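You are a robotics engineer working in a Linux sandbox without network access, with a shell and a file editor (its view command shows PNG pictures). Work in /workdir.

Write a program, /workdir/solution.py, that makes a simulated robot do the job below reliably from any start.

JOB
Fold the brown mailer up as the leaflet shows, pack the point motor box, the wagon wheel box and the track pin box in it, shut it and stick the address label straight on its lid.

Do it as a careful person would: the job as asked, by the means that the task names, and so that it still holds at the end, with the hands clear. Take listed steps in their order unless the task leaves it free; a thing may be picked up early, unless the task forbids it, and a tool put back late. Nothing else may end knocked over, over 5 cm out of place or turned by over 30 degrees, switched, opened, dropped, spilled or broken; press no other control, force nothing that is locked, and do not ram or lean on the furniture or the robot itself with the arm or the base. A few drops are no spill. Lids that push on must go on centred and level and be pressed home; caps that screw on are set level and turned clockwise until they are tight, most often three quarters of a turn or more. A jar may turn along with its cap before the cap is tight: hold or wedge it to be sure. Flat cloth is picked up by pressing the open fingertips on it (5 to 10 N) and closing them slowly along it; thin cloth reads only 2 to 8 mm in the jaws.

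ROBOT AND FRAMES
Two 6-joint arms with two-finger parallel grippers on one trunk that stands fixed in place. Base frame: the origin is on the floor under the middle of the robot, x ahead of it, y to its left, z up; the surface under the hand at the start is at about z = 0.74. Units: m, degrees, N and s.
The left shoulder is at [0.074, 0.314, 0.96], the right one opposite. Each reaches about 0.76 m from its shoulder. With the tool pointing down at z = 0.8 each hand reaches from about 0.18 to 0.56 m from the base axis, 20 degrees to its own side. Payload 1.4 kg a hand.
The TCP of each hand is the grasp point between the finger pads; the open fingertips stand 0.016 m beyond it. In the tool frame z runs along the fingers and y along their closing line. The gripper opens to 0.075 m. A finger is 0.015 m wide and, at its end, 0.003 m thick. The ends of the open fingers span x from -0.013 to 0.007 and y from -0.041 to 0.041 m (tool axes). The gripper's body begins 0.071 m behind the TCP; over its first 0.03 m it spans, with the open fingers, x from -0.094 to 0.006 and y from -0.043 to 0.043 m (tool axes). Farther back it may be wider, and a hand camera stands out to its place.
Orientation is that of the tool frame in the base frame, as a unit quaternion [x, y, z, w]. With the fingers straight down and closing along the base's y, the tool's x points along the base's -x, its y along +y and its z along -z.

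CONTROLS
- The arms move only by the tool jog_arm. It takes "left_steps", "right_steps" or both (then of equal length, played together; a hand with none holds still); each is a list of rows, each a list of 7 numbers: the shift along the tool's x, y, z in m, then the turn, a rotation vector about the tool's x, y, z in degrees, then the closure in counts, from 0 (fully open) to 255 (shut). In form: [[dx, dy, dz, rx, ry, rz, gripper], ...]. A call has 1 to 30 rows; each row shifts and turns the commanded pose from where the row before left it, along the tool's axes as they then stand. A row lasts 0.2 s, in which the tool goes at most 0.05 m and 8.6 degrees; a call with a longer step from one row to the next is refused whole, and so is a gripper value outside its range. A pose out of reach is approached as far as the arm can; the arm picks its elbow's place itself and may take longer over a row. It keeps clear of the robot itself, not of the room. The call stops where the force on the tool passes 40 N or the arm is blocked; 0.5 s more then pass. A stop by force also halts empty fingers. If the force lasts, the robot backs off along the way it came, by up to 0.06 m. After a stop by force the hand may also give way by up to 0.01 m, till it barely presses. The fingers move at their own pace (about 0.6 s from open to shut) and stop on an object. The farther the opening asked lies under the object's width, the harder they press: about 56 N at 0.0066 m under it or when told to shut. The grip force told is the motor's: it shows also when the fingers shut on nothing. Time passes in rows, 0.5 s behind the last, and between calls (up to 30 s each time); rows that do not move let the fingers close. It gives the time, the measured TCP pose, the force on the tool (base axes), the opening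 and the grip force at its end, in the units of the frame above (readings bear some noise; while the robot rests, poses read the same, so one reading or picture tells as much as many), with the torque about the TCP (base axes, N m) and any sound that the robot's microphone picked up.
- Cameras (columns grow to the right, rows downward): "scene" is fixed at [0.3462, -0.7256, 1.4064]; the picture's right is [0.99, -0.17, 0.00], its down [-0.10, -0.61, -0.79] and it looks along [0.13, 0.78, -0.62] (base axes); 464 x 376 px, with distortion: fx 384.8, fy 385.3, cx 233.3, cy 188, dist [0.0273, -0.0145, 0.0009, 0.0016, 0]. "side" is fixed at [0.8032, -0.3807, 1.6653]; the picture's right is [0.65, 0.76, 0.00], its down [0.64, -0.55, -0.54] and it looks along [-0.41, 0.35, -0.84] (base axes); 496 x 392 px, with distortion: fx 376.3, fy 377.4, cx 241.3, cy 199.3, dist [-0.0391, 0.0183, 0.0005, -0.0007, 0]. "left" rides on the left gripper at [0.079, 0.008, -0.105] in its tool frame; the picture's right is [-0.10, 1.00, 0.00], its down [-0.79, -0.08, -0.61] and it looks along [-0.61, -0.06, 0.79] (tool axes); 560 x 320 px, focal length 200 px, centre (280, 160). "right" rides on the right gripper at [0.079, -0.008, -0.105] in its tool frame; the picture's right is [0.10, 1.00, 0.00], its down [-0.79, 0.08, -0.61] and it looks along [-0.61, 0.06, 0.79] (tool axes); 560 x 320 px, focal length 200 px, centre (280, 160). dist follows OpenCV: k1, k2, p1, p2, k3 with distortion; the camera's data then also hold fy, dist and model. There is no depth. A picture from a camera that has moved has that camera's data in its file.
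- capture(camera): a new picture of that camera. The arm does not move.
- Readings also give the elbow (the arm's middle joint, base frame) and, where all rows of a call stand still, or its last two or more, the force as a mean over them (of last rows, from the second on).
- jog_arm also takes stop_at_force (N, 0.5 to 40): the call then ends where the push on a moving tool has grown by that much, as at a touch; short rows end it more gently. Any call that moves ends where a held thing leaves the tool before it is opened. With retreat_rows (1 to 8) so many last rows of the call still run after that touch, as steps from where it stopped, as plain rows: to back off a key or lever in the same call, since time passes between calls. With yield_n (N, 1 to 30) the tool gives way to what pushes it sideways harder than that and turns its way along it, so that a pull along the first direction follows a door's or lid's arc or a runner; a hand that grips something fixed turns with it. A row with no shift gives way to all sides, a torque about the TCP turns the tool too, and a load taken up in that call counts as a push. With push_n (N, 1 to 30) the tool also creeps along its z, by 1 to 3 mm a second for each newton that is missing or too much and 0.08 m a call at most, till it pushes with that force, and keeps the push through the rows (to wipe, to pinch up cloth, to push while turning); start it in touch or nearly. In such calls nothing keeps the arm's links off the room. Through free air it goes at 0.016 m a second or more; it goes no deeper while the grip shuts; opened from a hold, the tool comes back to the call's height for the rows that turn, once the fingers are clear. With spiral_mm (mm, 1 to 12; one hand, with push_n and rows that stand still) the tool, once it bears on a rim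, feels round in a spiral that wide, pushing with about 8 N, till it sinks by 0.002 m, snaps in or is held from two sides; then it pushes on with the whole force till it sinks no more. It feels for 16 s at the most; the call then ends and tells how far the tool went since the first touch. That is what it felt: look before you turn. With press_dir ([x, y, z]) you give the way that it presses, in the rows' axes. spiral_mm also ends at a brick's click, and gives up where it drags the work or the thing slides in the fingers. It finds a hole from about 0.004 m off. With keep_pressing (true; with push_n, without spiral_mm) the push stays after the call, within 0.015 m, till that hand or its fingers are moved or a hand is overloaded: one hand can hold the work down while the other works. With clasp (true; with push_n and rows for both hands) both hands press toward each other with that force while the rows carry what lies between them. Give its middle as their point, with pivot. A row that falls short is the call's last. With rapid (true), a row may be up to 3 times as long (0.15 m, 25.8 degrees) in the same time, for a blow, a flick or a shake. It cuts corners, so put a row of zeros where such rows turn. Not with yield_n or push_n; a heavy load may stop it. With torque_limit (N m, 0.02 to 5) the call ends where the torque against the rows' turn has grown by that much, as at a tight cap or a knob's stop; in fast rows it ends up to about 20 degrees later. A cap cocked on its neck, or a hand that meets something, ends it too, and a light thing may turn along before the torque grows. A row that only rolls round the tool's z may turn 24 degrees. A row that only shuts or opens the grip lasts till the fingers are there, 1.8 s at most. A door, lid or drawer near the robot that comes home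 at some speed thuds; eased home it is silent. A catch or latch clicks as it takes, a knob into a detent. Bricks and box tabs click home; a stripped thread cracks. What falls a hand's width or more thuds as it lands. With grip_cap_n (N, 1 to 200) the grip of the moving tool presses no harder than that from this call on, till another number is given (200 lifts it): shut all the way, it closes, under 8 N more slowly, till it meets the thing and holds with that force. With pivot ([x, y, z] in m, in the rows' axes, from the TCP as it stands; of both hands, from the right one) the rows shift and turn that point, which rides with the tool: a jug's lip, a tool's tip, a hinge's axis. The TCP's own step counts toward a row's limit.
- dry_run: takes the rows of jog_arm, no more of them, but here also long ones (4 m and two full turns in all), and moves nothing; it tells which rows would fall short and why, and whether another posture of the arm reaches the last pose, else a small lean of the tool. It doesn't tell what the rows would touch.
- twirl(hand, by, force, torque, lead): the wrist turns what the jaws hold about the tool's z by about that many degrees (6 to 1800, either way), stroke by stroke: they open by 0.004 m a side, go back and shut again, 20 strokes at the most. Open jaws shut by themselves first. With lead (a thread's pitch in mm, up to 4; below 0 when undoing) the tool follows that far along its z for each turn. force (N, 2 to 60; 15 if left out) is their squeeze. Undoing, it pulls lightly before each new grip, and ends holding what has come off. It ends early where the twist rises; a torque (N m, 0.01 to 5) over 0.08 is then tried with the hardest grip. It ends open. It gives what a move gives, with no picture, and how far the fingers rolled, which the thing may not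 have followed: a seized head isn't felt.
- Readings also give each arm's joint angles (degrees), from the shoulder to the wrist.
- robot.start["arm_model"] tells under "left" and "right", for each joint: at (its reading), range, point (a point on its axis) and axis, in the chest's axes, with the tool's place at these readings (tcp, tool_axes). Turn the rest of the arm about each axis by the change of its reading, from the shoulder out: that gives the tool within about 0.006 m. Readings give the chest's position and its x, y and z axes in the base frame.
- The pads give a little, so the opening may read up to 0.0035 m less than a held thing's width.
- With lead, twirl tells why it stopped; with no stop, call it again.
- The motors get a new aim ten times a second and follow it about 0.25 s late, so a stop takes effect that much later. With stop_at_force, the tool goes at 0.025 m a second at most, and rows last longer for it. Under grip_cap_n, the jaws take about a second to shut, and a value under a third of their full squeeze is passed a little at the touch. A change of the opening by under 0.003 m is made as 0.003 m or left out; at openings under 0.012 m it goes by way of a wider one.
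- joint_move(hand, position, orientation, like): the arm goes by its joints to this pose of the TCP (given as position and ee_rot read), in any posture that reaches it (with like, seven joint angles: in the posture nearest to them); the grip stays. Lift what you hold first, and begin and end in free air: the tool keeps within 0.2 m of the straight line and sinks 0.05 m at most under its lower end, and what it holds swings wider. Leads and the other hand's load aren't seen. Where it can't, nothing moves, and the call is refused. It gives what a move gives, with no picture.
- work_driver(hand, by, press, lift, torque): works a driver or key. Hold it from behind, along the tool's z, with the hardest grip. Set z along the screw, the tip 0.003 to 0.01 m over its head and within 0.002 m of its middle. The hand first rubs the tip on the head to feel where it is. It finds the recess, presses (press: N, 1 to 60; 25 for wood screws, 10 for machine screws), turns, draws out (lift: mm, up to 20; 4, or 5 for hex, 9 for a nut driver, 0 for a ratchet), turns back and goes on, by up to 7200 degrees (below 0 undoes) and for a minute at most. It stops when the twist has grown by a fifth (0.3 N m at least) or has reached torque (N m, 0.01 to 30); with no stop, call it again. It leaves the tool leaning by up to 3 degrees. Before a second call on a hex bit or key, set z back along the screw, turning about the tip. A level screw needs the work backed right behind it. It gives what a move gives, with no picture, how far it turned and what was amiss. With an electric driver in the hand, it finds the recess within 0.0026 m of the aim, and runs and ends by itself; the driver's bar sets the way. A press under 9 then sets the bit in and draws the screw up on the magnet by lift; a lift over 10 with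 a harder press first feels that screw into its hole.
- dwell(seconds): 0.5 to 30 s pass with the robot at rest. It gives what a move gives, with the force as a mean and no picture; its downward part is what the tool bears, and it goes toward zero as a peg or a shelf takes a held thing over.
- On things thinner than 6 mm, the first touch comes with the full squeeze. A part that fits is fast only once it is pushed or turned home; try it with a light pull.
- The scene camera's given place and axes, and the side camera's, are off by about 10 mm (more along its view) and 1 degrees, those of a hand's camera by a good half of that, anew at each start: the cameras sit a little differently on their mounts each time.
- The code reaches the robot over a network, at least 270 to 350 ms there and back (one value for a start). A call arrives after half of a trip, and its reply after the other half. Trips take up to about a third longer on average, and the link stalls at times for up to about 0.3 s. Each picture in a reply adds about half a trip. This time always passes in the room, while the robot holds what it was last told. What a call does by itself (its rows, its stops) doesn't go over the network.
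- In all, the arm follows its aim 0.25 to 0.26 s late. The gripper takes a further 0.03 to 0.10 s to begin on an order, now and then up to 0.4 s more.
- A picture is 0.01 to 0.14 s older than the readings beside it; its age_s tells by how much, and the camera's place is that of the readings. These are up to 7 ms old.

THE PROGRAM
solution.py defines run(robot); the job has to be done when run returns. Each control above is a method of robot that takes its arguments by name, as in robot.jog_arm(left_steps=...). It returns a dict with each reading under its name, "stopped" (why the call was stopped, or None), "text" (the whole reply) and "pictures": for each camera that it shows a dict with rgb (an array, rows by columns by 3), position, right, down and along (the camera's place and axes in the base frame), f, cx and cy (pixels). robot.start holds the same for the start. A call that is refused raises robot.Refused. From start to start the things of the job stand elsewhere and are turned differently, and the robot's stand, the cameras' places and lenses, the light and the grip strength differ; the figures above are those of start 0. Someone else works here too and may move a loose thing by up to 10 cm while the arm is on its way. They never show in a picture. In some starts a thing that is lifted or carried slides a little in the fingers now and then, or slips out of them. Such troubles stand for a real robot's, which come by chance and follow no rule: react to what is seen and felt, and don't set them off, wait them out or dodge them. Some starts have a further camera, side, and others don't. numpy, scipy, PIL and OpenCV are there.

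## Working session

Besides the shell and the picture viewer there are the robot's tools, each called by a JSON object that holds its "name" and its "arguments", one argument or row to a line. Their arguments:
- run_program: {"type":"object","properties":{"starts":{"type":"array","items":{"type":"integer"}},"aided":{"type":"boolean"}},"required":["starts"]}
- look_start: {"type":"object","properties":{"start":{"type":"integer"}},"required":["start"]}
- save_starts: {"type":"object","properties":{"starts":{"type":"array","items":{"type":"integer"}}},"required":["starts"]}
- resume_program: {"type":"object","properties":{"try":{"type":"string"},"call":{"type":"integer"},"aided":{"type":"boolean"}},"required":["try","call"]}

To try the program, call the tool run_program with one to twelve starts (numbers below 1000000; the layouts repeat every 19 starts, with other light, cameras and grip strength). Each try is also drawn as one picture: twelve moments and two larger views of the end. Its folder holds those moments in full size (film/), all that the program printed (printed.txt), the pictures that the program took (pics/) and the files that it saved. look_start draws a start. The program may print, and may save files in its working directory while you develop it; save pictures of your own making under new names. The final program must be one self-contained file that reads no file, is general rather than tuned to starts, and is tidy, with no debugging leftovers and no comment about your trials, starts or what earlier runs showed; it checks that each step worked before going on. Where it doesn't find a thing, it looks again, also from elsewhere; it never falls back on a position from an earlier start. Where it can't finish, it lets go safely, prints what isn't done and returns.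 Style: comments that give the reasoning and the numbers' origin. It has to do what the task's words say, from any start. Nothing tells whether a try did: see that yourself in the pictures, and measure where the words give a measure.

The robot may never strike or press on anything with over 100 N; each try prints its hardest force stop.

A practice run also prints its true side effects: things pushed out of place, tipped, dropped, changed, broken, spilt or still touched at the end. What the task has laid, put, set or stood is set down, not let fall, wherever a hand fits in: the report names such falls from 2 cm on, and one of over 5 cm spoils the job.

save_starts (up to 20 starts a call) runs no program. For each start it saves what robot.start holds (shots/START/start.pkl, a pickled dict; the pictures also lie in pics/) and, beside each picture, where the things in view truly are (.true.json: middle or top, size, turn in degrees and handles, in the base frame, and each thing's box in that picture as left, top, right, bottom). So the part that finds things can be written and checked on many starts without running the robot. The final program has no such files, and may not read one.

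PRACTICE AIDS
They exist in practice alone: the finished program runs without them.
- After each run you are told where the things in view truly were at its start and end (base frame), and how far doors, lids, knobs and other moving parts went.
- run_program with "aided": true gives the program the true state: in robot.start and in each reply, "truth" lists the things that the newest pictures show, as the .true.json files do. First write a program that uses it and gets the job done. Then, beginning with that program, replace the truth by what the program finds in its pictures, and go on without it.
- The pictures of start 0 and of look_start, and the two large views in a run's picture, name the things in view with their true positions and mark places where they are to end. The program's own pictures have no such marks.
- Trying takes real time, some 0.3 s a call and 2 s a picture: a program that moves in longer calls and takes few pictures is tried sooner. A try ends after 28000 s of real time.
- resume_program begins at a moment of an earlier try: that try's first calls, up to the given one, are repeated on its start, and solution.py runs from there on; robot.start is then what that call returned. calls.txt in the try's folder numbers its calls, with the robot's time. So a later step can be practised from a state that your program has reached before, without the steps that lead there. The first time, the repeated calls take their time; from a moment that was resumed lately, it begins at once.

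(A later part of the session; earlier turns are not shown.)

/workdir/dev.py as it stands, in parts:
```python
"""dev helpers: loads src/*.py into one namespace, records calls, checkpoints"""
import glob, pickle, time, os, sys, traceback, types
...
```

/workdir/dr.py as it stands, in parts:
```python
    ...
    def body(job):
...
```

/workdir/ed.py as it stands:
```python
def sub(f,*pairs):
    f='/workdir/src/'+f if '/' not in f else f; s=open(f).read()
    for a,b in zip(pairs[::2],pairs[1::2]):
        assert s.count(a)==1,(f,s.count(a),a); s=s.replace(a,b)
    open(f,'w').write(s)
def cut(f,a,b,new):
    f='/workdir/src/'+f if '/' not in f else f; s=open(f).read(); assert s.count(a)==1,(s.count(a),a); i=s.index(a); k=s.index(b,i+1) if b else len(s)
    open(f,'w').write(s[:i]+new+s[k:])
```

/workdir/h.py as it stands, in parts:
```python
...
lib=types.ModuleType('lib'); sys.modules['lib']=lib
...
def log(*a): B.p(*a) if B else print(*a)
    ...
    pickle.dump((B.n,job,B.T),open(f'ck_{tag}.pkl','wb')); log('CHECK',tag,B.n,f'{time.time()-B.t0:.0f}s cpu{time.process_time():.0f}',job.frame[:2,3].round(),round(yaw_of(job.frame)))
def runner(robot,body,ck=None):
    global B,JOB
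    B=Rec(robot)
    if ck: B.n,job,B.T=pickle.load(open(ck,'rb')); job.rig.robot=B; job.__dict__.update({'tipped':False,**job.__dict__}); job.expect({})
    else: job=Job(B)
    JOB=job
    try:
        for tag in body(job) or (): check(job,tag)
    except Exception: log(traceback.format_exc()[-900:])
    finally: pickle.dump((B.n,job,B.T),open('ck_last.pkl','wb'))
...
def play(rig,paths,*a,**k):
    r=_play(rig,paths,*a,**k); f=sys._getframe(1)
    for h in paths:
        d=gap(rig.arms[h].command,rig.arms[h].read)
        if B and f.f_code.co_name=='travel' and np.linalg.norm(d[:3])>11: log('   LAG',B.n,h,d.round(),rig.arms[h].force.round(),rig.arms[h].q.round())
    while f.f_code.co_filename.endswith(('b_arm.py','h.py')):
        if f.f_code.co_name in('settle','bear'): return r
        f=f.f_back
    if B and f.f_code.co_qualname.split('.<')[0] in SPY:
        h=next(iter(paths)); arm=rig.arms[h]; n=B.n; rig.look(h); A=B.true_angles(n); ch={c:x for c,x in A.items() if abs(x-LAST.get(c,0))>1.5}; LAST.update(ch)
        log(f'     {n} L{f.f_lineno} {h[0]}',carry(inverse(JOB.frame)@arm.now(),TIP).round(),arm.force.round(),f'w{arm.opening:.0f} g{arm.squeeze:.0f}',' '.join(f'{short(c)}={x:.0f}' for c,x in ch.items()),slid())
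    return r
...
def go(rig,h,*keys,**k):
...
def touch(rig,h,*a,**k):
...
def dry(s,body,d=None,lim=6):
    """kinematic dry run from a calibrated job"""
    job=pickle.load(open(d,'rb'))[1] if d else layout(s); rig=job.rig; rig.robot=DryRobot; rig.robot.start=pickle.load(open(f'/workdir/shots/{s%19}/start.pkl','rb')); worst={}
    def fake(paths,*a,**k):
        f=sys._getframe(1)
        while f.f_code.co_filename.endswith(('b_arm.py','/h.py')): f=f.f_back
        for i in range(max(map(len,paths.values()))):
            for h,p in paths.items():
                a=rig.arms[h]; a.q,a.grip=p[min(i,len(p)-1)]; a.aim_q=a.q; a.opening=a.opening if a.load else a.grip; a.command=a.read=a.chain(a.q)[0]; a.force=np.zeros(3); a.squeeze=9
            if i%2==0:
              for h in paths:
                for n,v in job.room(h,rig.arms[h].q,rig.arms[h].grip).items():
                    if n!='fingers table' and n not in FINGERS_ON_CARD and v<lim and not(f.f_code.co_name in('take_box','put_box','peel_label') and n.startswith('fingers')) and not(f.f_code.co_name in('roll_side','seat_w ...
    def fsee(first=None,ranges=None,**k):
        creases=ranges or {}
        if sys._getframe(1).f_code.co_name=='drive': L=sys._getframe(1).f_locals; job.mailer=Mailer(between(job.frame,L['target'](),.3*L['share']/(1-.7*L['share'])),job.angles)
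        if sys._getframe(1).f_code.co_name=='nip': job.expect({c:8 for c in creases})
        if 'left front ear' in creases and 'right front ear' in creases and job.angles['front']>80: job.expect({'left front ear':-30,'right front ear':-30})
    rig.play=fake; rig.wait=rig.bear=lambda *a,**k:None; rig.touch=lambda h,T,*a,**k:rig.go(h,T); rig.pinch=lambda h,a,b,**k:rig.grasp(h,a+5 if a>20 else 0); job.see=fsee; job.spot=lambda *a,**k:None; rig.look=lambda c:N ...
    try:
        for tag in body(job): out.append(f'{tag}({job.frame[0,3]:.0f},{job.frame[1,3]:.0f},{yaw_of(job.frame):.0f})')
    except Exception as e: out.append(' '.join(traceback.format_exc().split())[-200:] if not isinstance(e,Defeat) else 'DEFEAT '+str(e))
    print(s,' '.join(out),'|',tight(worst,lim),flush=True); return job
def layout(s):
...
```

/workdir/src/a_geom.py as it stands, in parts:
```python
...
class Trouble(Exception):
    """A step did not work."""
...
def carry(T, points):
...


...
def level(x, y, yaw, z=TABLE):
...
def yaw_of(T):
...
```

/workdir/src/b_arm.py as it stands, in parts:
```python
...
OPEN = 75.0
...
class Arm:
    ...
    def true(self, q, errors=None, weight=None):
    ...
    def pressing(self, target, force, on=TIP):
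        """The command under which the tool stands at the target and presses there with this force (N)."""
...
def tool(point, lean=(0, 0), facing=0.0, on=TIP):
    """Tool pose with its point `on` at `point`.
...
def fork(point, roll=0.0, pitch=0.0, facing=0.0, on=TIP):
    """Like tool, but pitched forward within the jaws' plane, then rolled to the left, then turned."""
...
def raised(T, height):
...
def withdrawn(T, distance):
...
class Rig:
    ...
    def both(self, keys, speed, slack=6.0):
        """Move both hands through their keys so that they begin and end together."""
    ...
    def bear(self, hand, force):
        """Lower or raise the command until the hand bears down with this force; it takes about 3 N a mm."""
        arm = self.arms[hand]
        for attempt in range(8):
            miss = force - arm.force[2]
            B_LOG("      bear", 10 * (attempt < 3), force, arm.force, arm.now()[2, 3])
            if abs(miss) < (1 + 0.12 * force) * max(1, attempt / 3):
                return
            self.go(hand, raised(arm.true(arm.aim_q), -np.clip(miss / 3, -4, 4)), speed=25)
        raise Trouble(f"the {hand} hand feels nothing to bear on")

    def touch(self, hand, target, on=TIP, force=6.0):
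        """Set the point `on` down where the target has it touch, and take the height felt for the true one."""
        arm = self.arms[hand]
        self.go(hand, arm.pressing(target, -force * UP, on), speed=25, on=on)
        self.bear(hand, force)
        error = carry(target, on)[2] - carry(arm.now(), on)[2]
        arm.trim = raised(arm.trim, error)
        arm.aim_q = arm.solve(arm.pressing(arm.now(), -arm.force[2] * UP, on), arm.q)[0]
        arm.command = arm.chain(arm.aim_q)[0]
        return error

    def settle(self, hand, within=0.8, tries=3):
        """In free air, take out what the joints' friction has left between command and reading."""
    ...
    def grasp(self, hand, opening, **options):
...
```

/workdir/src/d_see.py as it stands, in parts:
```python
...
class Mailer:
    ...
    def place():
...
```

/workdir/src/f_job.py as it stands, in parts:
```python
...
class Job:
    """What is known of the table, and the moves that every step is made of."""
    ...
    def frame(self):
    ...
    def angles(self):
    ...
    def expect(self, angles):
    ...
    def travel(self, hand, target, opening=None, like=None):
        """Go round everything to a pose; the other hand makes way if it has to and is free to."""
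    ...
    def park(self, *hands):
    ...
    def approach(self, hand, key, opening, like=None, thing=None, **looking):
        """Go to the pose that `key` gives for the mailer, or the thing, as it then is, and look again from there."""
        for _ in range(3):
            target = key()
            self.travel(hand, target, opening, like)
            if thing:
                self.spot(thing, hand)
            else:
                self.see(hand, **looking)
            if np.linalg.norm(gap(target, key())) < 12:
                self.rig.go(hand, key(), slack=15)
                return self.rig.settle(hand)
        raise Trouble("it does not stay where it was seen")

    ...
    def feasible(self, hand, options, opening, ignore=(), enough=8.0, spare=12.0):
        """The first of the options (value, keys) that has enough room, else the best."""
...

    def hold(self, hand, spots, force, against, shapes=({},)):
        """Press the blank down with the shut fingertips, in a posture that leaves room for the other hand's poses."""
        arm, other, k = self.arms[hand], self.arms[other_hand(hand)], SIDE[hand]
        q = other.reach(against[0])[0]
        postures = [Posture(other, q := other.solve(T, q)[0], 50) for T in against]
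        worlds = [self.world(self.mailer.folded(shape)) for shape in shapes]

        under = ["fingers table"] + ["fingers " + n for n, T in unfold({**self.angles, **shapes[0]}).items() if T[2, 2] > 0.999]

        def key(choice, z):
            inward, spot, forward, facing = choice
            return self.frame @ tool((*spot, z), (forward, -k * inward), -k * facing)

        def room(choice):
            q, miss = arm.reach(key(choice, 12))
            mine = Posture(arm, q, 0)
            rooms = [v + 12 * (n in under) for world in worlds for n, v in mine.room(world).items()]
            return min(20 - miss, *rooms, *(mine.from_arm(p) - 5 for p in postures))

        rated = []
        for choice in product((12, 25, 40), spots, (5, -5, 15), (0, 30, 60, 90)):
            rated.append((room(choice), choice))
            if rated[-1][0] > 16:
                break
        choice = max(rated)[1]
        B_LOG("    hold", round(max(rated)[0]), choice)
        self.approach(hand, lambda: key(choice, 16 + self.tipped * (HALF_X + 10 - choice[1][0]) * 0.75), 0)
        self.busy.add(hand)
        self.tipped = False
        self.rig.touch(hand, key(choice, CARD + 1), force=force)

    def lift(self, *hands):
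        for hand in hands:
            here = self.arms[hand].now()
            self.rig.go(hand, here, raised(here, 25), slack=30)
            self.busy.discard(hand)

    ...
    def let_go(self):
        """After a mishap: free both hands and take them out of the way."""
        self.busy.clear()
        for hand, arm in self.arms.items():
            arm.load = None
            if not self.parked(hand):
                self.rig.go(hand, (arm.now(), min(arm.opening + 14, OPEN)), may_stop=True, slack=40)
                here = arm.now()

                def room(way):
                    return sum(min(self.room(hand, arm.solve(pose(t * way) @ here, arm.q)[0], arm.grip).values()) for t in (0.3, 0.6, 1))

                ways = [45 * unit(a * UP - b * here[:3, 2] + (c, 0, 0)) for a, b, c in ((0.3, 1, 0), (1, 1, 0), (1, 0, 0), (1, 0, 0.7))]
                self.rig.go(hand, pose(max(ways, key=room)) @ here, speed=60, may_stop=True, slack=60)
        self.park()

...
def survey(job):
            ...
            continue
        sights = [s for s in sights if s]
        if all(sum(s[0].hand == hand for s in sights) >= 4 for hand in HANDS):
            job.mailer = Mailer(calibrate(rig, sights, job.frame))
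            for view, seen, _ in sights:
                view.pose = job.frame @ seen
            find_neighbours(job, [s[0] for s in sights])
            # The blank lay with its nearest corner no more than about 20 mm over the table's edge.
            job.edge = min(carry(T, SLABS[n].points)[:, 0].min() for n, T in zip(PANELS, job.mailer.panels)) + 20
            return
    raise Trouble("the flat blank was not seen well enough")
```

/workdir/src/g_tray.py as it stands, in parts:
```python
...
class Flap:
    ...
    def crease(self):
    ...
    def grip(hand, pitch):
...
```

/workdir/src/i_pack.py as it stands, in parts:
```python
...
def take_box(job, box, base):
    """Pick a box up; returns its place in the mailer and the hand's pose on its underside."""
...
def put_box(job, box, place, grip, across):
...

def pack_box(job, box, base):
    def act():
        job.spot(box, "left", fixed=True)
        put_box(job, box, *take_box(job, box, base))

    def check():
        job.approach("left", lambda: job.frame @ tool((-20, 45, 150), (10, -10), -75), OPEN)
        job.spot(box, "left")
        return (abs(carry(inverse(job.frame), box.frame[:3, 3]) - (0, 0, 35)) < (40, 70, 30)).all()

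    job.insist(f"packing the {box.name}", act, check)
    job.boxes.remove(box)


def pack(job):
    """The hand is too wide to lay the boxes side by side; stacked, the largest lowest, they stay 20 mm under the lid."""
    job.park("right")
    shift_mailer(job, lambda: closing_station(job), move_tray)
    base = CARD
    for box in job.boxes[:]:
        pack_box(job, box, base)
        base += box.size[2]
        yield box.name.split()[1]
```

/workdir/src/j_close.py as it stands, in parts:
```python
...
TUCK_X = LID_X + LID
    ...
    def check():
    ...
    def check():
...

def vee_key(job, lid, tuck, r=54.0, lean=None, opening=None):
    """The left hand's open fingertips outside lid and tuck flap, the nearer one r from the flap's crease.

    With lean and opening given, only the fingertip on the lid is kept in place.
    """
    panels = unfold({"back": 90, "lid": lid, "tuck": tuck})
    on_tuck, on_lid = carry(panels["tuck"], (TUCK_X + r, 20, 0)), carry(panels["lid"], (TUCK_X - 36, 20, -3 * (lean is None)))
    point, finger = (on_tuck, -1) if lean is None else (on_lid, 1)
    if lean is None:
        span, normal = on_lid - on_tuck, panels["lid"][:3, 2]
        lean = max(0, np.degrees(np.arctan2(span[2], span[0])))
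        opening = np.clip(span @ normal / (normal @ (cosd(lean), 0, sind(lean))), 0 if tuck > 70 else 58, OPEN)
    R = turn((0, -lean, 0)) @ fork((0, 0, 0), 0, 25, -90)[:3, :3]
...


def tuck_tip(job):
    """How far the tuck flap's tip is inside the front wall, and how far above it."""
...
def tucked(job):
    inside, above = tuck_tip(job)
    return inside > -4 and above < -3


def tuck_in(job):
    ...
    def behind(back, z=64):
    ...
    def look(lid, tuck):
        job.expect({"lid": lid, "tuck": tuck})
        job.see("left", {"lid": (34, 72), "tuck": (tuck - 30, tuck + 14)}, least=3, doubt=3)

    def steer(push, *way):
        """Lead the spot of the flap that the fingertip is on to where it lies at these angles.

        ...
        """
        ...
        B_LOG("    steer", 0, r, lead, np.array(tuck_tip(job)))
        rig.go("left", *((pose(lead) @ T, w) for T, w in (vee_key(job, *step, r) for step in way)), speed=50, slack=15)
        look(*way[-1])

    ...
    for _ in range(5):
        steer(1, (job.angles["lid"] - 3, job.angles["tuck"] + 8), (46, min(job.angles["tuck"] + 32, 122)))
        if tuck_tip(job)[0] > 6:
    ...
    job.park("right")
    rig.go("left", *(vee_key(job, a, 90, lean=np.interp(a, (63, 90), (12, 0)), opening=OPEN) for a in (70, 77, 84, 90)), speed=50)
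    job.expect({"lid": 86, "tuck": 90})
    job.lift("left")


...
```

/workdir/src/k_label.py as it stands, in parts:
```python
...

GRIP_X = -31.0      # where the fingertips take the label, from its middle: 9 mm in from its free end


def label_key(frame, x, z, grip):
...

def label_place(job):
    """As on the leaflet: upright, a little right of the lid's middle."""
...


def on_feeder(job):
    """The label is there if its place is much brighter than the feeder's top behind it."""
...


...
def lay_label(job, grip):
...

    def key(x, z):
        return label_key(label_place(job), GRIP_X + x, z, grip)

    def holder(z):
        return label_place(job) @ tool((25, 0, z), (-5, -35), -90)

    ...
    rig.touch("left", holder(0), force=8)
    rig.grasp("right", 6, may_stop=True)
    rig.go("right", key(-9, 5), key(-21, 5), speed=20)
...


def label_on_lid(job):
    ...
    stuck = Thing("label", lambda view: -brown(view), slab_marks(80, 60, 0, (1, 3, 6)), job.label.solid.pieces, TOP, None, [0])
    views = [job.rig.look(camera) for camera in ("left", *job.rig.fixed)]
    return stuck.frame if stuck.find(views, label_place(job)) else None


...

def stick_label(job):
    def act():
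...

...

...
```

View /workdir/v/a.png

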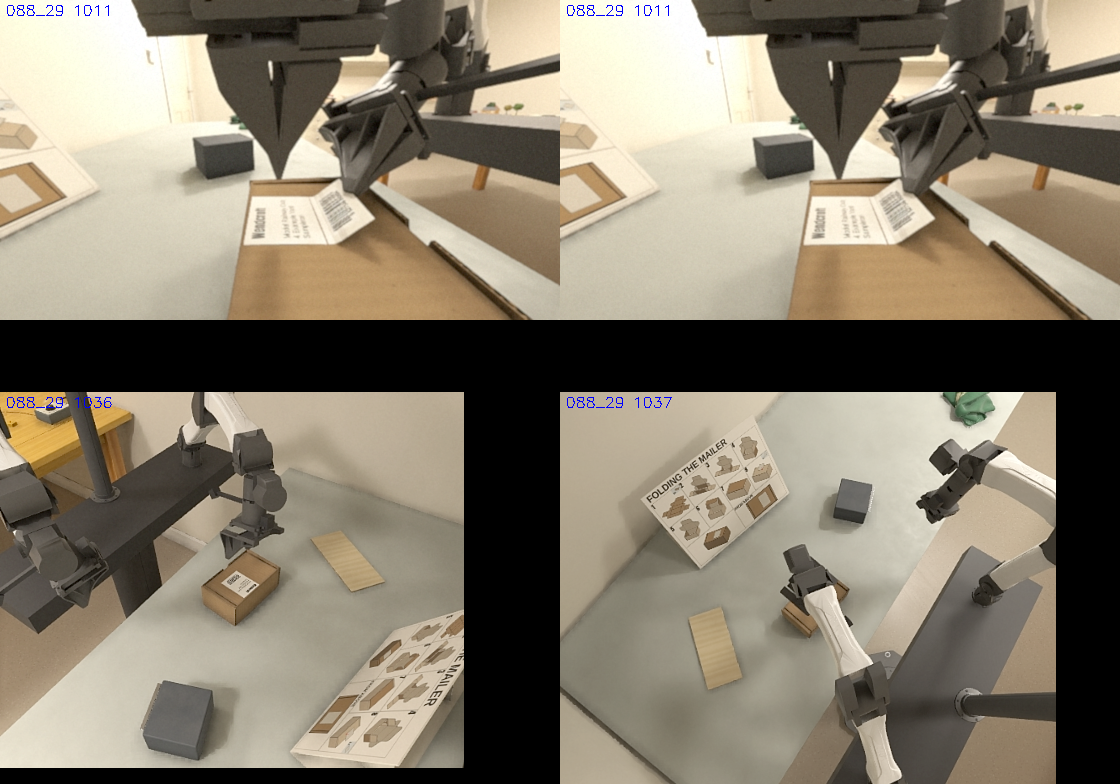

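```bash
cd /workdir && sed -i 's#; s/-0\\b/0/g##' sl && cat > e1.py <<'EOF'
from ed import *
sub('j_close.py','''def vee_key(job, lid, tuck, r=54.0, lean=None, opening=None):
    """The left hand's open fingertips outside lid and tuck flap, the nearer one r from the flap's crease.

    With lean and opening given, only the fingertip on the lid is kept in place.
    """''','''def vee_key(job, lid, tuck, r=54.0, off=3.0, lean=None, opening=None):
    """The left hand's open fingertips: one on the tuck flap, r from its crease, and one so far off the lid.

    With lean and opening given, only the fingertip on the lid is kept in place.
    """''','''(TUCK_X - 36, 20, -3 * (lean is None))''','''(TUCK_X - 36, 20, -off)''',
'''    def steer(push, *way):''','''    def steer(push, most, off, *way):''','''(vee_key(job, *step, r) for step in way)''','''(vee_key(job, *step, min(r, most), off) for step in way)''',
'steer(1, (job','steer(1, 58, 3, (job','''    for _ in range(3):
        if tuck_tip(job)[0] > 2 and tuck_tip(job)[1] > -6:
            steer(0.4, ((job.angles["lid"] + 63) / 2, 119), (63, 115))
    if not tucked(job):
        raise Trouble("the flap's tip does not get inside the front wall")
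    rig.both({"left": [vee_key(job, 64, 115, lean=28, opening=58), vee_key(job, 66, 115, lean=12, opening=OPEN)],
              "right": [behind(10)]}, 50)
    job.expect({"lid": 65, "tuck": 105})
    rig.go("right", withdrawn(behind(15), 70), slack=30)
''','''    for off in (-2, -5, -8):    # now the other fingertip leads; let go too early, the tip would spring out over the wall
        if tuck_tip(job)[0] > 2 and tuck_tip(job)[1] > -13:
            steer(0.3, 36, off, ((job.angles["lid"] + 67) / 2, 118), (67, 112))
    if not tucked(job):
        raise Trouble("the flap's tip does not get inside the front wall")
    rig.go("right", behind(10), withdrawn(behind(15), 70), slack=30)
    rig.go("left", *(vee_key(job, a, 112, 36, 0, lean, w) for a, lean, w in ((69, 22, 58), (71, 12, OPEN))), speed=50, slack=15)
    job.expect({"lid": 70, "tuck": 100})
''','''    rig.go("left", *(vee_key(job, a, 90, lean=np.interp(a, (63, 90), (12, 0)), opening=OPEN) for a in (70, 77, 84, 90)), speed=50)
''','''    rig.go("left", *(vee_key(job, a, 90, 36, 0, (90 - a) / 2, OPEN) for a in (77, 84, 90)), speed=50, slack=15)
''','(34, 72)','(34, 76)')
sub('f_job.py','''against, shapes=({},)):
        """Press the blank down''','''against, shapes=({},), z=CARD + 1):
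        """Press the card down''','''if T[2, 2] > 0.999]

        def key(choice, z):
            inward, spot, forward, facing = choice
            return self.frame @ tool((*spot, z),''','''if abs(T[2, 2]) > 0.999]

        def key(choice, up):
            inward, spot, forward, facing = choice
            return self.frame @ tool((*spot, z + up),''','key(choice, 12))','key(choice, 8))','(5, -5, 15)','(5, -5, 15, 28)','key(choice, 16 + self','key(choice, 12 + self','key(choice, CARD + 1), force','key(choice, 0), force')
cut('k_label.py','''    def holder(z):''','''    rig.grasp("right", 6''','''    # The label hangs some 65 degrees steep from fingers that dive at 45; each degree more brings its end 1 mm nearer.
    lead = grip[0] - 34
    job.approach("right", lambda: key(0, 90), 0)
    job.arms["right"].load = None
    job.busy.add("right")
    rig.go("right", key(lead, 62), speed=40)
    rig.settle("right")
    rig.go("right", *(key(lead * share, z) for share, z in ((1, 42), (0.65, 30), (0.25, 16), (0, 6))), speed=40)
    job.hold("left", [carry(PLACE, (x, 0, 0))[:2] for x in (22, 30)], 8, [key(0, 6), key(-21, 5)], z=TOP)
''')
cut('k_label.py','def label_place','def on_feeder','')
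cut('k_label.py','    def key(x, z):\n        return place @ tool','def stick_label','''    def key(x, z, pitch):
        return job.frame @ PLACE @ fork((x, 0, z), 0, pitch, 0, CORNER)

    pitch = job.feasible("right", [(p, [(key(x, 12, p), job.mailer) for x in (30, -30)]) for p in (10, 20, 30, 40)], 36)
    job.approach("right", lambda: key(30, 30, pitch), 36)
    job.rig.go("right", key(30, 6, pitch))
    job.rig.touch("right", key(30, 0, pitch), CORNER, 8)
    for before, x in ((30, 15), (15, 0), (0, -15), (-15, -30)):
        pressed = job.arms["right"].pressing(key(x, 0, pitch), -8 * UP)
        job.rig.go("right", key(before, 16, pitch), key(x, 16, pitch), key(x, 1, pitch), pressed, pressed, speed=50)
    job.lift("right")


''')
s=open('src/k_label.py').read().replace('label_place(job)','job.frame @ PLACE').replace('''from its free end
''','''from its free end
PLACE = level(0, -20, 0, TOP)       # where the leaflet has it: upright, a little right of the lid's middle
''',1); open('src/k_label.py','w').write(s)
sub('k_label.py','''[carry(PLACE, (x, 0, 0))[:2] for x in (22, 30)]''','''[(x, PLACE[1, 3]) for x in (22, 30)]''','''for camera in ("left", *job.rig.fixed)]''','''for camera in ("right", *job.rig.fixed)]''',
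'''job.approach("left", lambda: job.frame @ PLACE @ tool((-20, 20, 70), (10, -15)), OPEN)''','''job.park("left")
        job.approach("right", lambda: job.frame @ PLACE @ tool((-10, 0, 60), (20, 0)), OPEN)''')
sub('./h.py',"job.spot=lambda *a,**k:None;","job.spot=lambda *a,**k:None; lib.on_feeder=lambda j:sys._getframe(1).f_code.co_name=='act'; lib.label_on_lid=lambda j:j.frame;")
EOF
python3 e1.py; cat dr.py; python3 dr.py stick_label 0 5 6 10 11 | cut -c1-200;  ./mk 082_25:tuck "H.SPY={'lay_label','smooth_label'}
tuck_in(job); press_lid(job); job.see('left', {'lid': (25, 94), 'tuck': (20, 110)}, least=2); assert tucked(job); job.expect({'lid': 91, 'tuck': 90}); yield 'shut'
>stick_label"
```

```text
import os; os.environ['OPENBLAS_NUM_THREADS']='1'
from h import *
import multiprocessing as mp
ENDS={'front':89,'back':37,**{f'{h} {e} ear':90 for h in HANDS for e in('front','back')}}
TRAY={**ENDS,'back':90,**side_angles('left',90,180),**side_angles('right',90,180)}
def f(s):
    def body(job):
        first=sys.argv[1].split(',')[0]
        if first!='fold_ends':
            job.expect(ENDS if first=='fold_sides' else TRAY); job.mailer=Mailer(side_station(job,'left',-10) if first=='fold_sides' else job.station((360,0,0),(12,45,7)),job.angles)
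            if first in('close','stick_label'):
                for b in job.boxes: b.frame=None
            if first=='stick_label': job.expect({'lid':90,'tuck':90,'left wing':90,'right wing':90}); job.mailer=Mailer(closing_station(job),job.angles)
        for n in sys.argv[1].split(','): yield from getattr(lib,n)(job)
    dry(s,body)
if __name__=='__main__': mp.Pool(2).map(f,[int(x) for x in sys.argv[2:]] or range(19),1)
0 stuck(468,-10,0) | 
    grip -3 (38, 12, 1)
5 stuck(468,-10,0) | 
    grip -3 (45, 24, 1)
6 stuck(468,-10,0) | 
    grip -3 (38, 12, 1)
10 stuck(468,-10,0) | 
    grip -3 (52, 0, -1)
11 stuck(468,-10,0) | 
082_25 ['CHECK tuck 1065 1504s ']
```

{"name": "resume_program", "arguments": {
  "try": "082_start25",
  "call": 1065,
  "aided": true
}}

```text
start 25: the program ran to its end; ended at 1561 s after 50 calls; force stops 0; side effects: parcel pins broken; parcel pins was dropped, not set down; track pin box was let fall 5 cm into its place; picture: runs/089_start25/film.png
truly, at the start (base frame, m): brown mailer middle [0.265, -0.067, 0.741], turned -111.0 degrees; point motor box middle [0.327, 0.282, 0.754], turned 124.0 degrees; brown mailer inside top [0.269, -0.068, 0.743], turned -111.0 degrees; wagon wheel box middle [0.395, 0.328, 0.754], turned 124.0 degrees; track pin box middle [0.463, 0.374, 0.754], turned 124.0 degrees; address label middle [0.375, -0.424, 0.815], turned -68.0 degrees; brown mailer front wall middle [0.179, -0.034, 0.741], turned to 0.0 degrees (shut 90.0, open 0.0); brown mailer back wall middle [0.352, -0.1, 0.741], turned to -0.0 degrees (shut 90.0, open 0.0); brown mailer left outer wall middle [0.311, 0.055, 0.741], turned to -0.0 degrees (shut 90.0, open 0.0); brown mailer left front ear middle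 [0.22, 0.073, 0.741], turned to -0.0 degrees (shut 90.0, open 0.0); brown mailer left back ear middle [0.392, 0.008, 0.741], turned to 0.0 degrees (shut 90.0, open 0.0); brown mailer right outer wall middle [0.219, -0.189, 0.741], turned to -0.0 degrees (shut 90.0, open 0.0); brown mailer left inner wall middle [0.339, 0.129, 0.741], turned to 0.0 degrees (shut 90.0, open 0.0); brown mailer left wall top middle [0.325, 0.092, 0.741], turned to 0.0 degrees (shut 90.0, open 0.0); brown mailer right back ear middle [0.31, -0.207, 0.741], turned to 0.0 degrees (shut 90.0, open 0.0); brown mailer right wall top middle [0.205, -0.226, 0.741], turned to 0.0 degrees (shut 90.0, open 0.0)
truly, at the end (base frame, m): address label middle [0.375, -0.424, 0.815], turned -68.0 degrees; brown mailer lid middle [0.483, -0.02, 0.812], turned to 91.4 degrees (shut 90.0, open 0.0); brown mailer front wall middle [0.426, -0.014, 0.778], turned to 89.3 degrees (shut 90.0, open 0.0); brown mailer tuck flap middle [0.429, -0.015, 0.777], turned to 88.2 degrees (shut 90.0, open 0.0); brown mailer left wall top middle [0.491, 0.07, 0.814], turned to 93.2 degrees (shut 90.0, open 0.0); brown mailer left lid wing middle [0.492, 0.062, 0.785], turned to 89.1 degrees (shut 90.0, open 0.0); brown mailer right wall top middle [0.474, -0.11, 0.814], turned to 93.0 degrees (shut 90.0, open 0.0); brown mailer left inner wall middle [0.491, 0.066, 0.778], turned to 86.3 degrees (shut 90.0, open 0.0); brown mailer right lid wing middle [0.477, -0.102, 0.785], turned to 89.1 degrees (shut 90.0, open 0.0); brown mailer left outer wall middle [0.491, 0.073, 0.778], turned to 89.6 degrees (shut 90.0, open 0.0); brown mailer back wall middle [0.538, -0.025, 0.778], turned to 91.0 degrees (shut 90.0, open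 0.0); brown mailer right inner wall middle [0.474, -0.106, 0.778], turned to 86.5 degrees (shut 90.0, open 0.0); brown mailer right outer wall middle [0.474, -0.113, 0.778], turned to 89.6 degrees (shut 90.0, open 0.0); mailer leaflet middle [0.764, 0.002, 0.873], turned -103.0 degrees; label feeder middle [0.415, -0.407, 0.777], turned -68.0 degrees; order board middle [0.394, 0.327, 0.743], turned 124.0 degrees
truly, parts that move: brown mailer front wall turns from 90 (shut) to 0 (open) degrees: 0 at the start, 0 to 89.6 on the way, 89.3 at the end; brown mailer back wall turns from 90 (shut) to 0 (open) degrees: -0 at the start, -0 to 91.1 on the way, 91 at the end; brown mailer left outer wall turns from 90 (shut) to 0 (open) degrees: -0 at the start, -0 to 89.6 on the way, 89.6 at the end; brown mailer left front ear turns from 90 (shut) to 0 (open) degrees: -0 at the start, -0 to 89.5 on the way, 89.5 at the end; brown mailer left back ear turns from 90 (shut) to 0 (open) degrees: 0 at the start, 0 to 0 on the way, 0 at the end; brown mailer right outer wall turns from 90 (shut) to 0 (open) degrees: -0 at the start, -0 to 89.6 on the way, 89.6 at the end; brown mailer left inner wall turns from 90 (shut) to 0 (open) degrees: 0 at the start, 0 to 86.3 on the way, 86.3 at the end; brown mailer left wall top turns from 90 (shut) to 0 (open) degrees: 0 at the start, 0 to 94.2 on the way, 93.2 at the end
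```

```bash
cd /workdir; ./sl 89 50
```

```text
== 089_start25
[1074] approach 2v 0.64/203 e[-4 5 1] 
[1079] look 3v 0.71/316 e[-3 6 1] lid=55/55 tuck=81/82
 steer 0 50.0 [10.2 0.5 1.6] [-28.2 15.2]
[1084] look 4v 0.73/408 moved[2.6 1 -1.4] e[-4 6 2] lid=54/53 tuck=104/104
 steer 0 39.5 [14.6 -1.7 3.9] [-5.5 3.1]
[1089] look 4v 0.77/465 moved[3.2 0.5 -1.7] e[-4 6 1] lid=46/46 tuck=118/119
 steer 0 37.5 [6 -0.2 0.3] [11 11.6]
[1094] look 4v 0.77/414 e[-5 6 1] lid=63/61 tuck=119/125
[1101] approach 1v 0.88/196 e[-5 8 1] tuck=90/97
 bear 0 10 [-0.3 -0.5 3 ] 831.2
 bear 0 10 [-0.9 1 2.3] 828.5
 bear 0 10 [-0.7 0.9 2.9] 826.2
 bear 0 10 [0.3 1.7 5.9] 825.8
[1115] body0 4v 0.78/805 e[-4 6 1] lid=89/91 tuck=88/88
AssertionError
```

```bash
cd /workdir && cat > e1.py <<'EOF'
from ed import *
import re,glob
sub('j_close.py','return inside > -4 and above < -3','''return above < -3 and (inside > -4 or job.angles["lid"] > 83)     # a flap left outside holds the lid at 75''')
sub('b_arm.py','''-force * UP, on), speed=25, on=on)''','''-force * UP, on), speed=25, on=on, slack=15)''','''-4, 4)), speed=25)''','''-4, 4)), speed=25, slack=15)''')
sub('f_job.py','''min(arm.opening + 14, OPEN)), may_stop=True, slack=40)''','''min(arm.opening + 14, OPEN)), may_stop=True, slack=40, grip_cap_n=200)''',
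'''self.rig.go(hand, here, raised(here, 25), slack=30)''','''self.rig.go(hand, here, raised(here, 25), slack=30, may_stop=True)''')
sub('i_pack.py','''        put_box(job, box, *take_box(job, box, base))
''','''        place, grip, across = take_box(job, box, base)
        taken = arm.true(arm.aim_q)
        try:
            put_box(job, box, place, grip, across)
        except Trouble:
            if arm.load and arm.opening > across - 5:       # still in the fingers: it is set back, not dropped
                job.travel("left", raised(taken, 45))
                job.rig.go("left", taken, speed=50, slack=20)
            raise
''','''def pack_box(job, box, base):
''','''def pack_box(job, box, base):
    arm = job.arms["left"]

''','yield box.name.split()[1]','B_MARK(job, box.name.split()[1])')
for f in glob.glob('src/*.py'):
    s=open(f).read(); open(f,'w').write(re.sub(r'yield ("\w+")$',r'B_MARK(job, \1)',s,flags=re.M))
open('src/l_run.py','w').write('''

# ---------------------------------------------------------------- the job

STEPS = (("finding the blank", survey), ("folding its ends up", fold_ends), ("rolling its sides in", fold_sides),
         ("packing the boxes", pack), ("shutting the lid", close), ("sticking the label on", stick_label))


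def run(robot):
    job = Job(robot)
    for done, (_, step) in enumerate(STEPS):
        try:
            step(job)
        except Exception as why:    # whatever it is, the hands must still let go
            print(f"Given up ({why}). Not done: {', '.join(name for name, _ in STEPS[done:])}.")
            try:
                job.let_go()
            except (Trouble, robot.Refused) as trouble:
                print(f"The hands could not be taken away: {trouble}")
            return
    print("The mailer is folded, packed, shut and labelled.")
''')
sub('f_job.py','''zip(PANELS, job.mailer.panels)) + 20
''','''zip(PANELS, job.mailer.panels)) + 20
            B_MARK(job, "cal")
''')
sub('./h.py','def runner(robot,body,ck=None):','lib.B_MARK=lambda job,tag:check(job,tag) if B else MARKS.append(f"{tag}({job.frame[0,3]:.0f},{job.frame[1,3]:.0f},{yaw_of(job.frame):.0f})")\nMARKS=[]\ndef runner(robot,body,ck=None):',
"out=[]\n    try:\n        for tag in body(job): out.append(f'{tag}({job.frame[0,3]:.0f},{job.frame[1,3]:.0f},{yaw_of(job.frame):.0f})')","out=MARKS; out.clear()\n    try: body(job)",
"except Exception: log(traceback.format_exc()[-900:])","except Exception: log(traceback.format_exc()[-700:])")
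sub('./dr.py','yield from getattr','getattr')
sub('./mk',"ST=['fold_ends'","ST=['survey','fold_ends'","f'yield from {x}(job)'","f'{x}(job)'")
EOF
python3 e1.py; cat > build <<'EOF'
#!/usr/bin/env python3
import glob,re
s=''.join(open(f).read() for f in sorted(glob.glob('/workdir/src/*.py')))
s=''.join(l for l in s.splitlines(True) if not re.search(r'\bB_(LOG|MARK)\(|\.dbg\b',l))
compile(s,'solution.py','exec'); open('/workdir/solution.py','w').write(s); print(len(s.splitlines()),'lines')
EOF
chmod +x build; grep -n "dbg" src/*.py; ./build; ./mk ">survey"; cat solution.py | tail -8
```

```text
src/d_see.py:135:    view.dbg = (np.where(band > 0, 0, np.where(beyond > 1e4, 1, 2)), offset, ok, uv, stride)
src/d_see.py:340:    rig.dbg = np.sqrt((miss ** 2).mean(1))
2572 lines
def body0(job):
    survey(job)
    fold_ends(job)
    fold_sides(job)
    pack(job)
    close(job)
    stick_label(job)
def run(robot): pick(robot,[(None,body0)])
```

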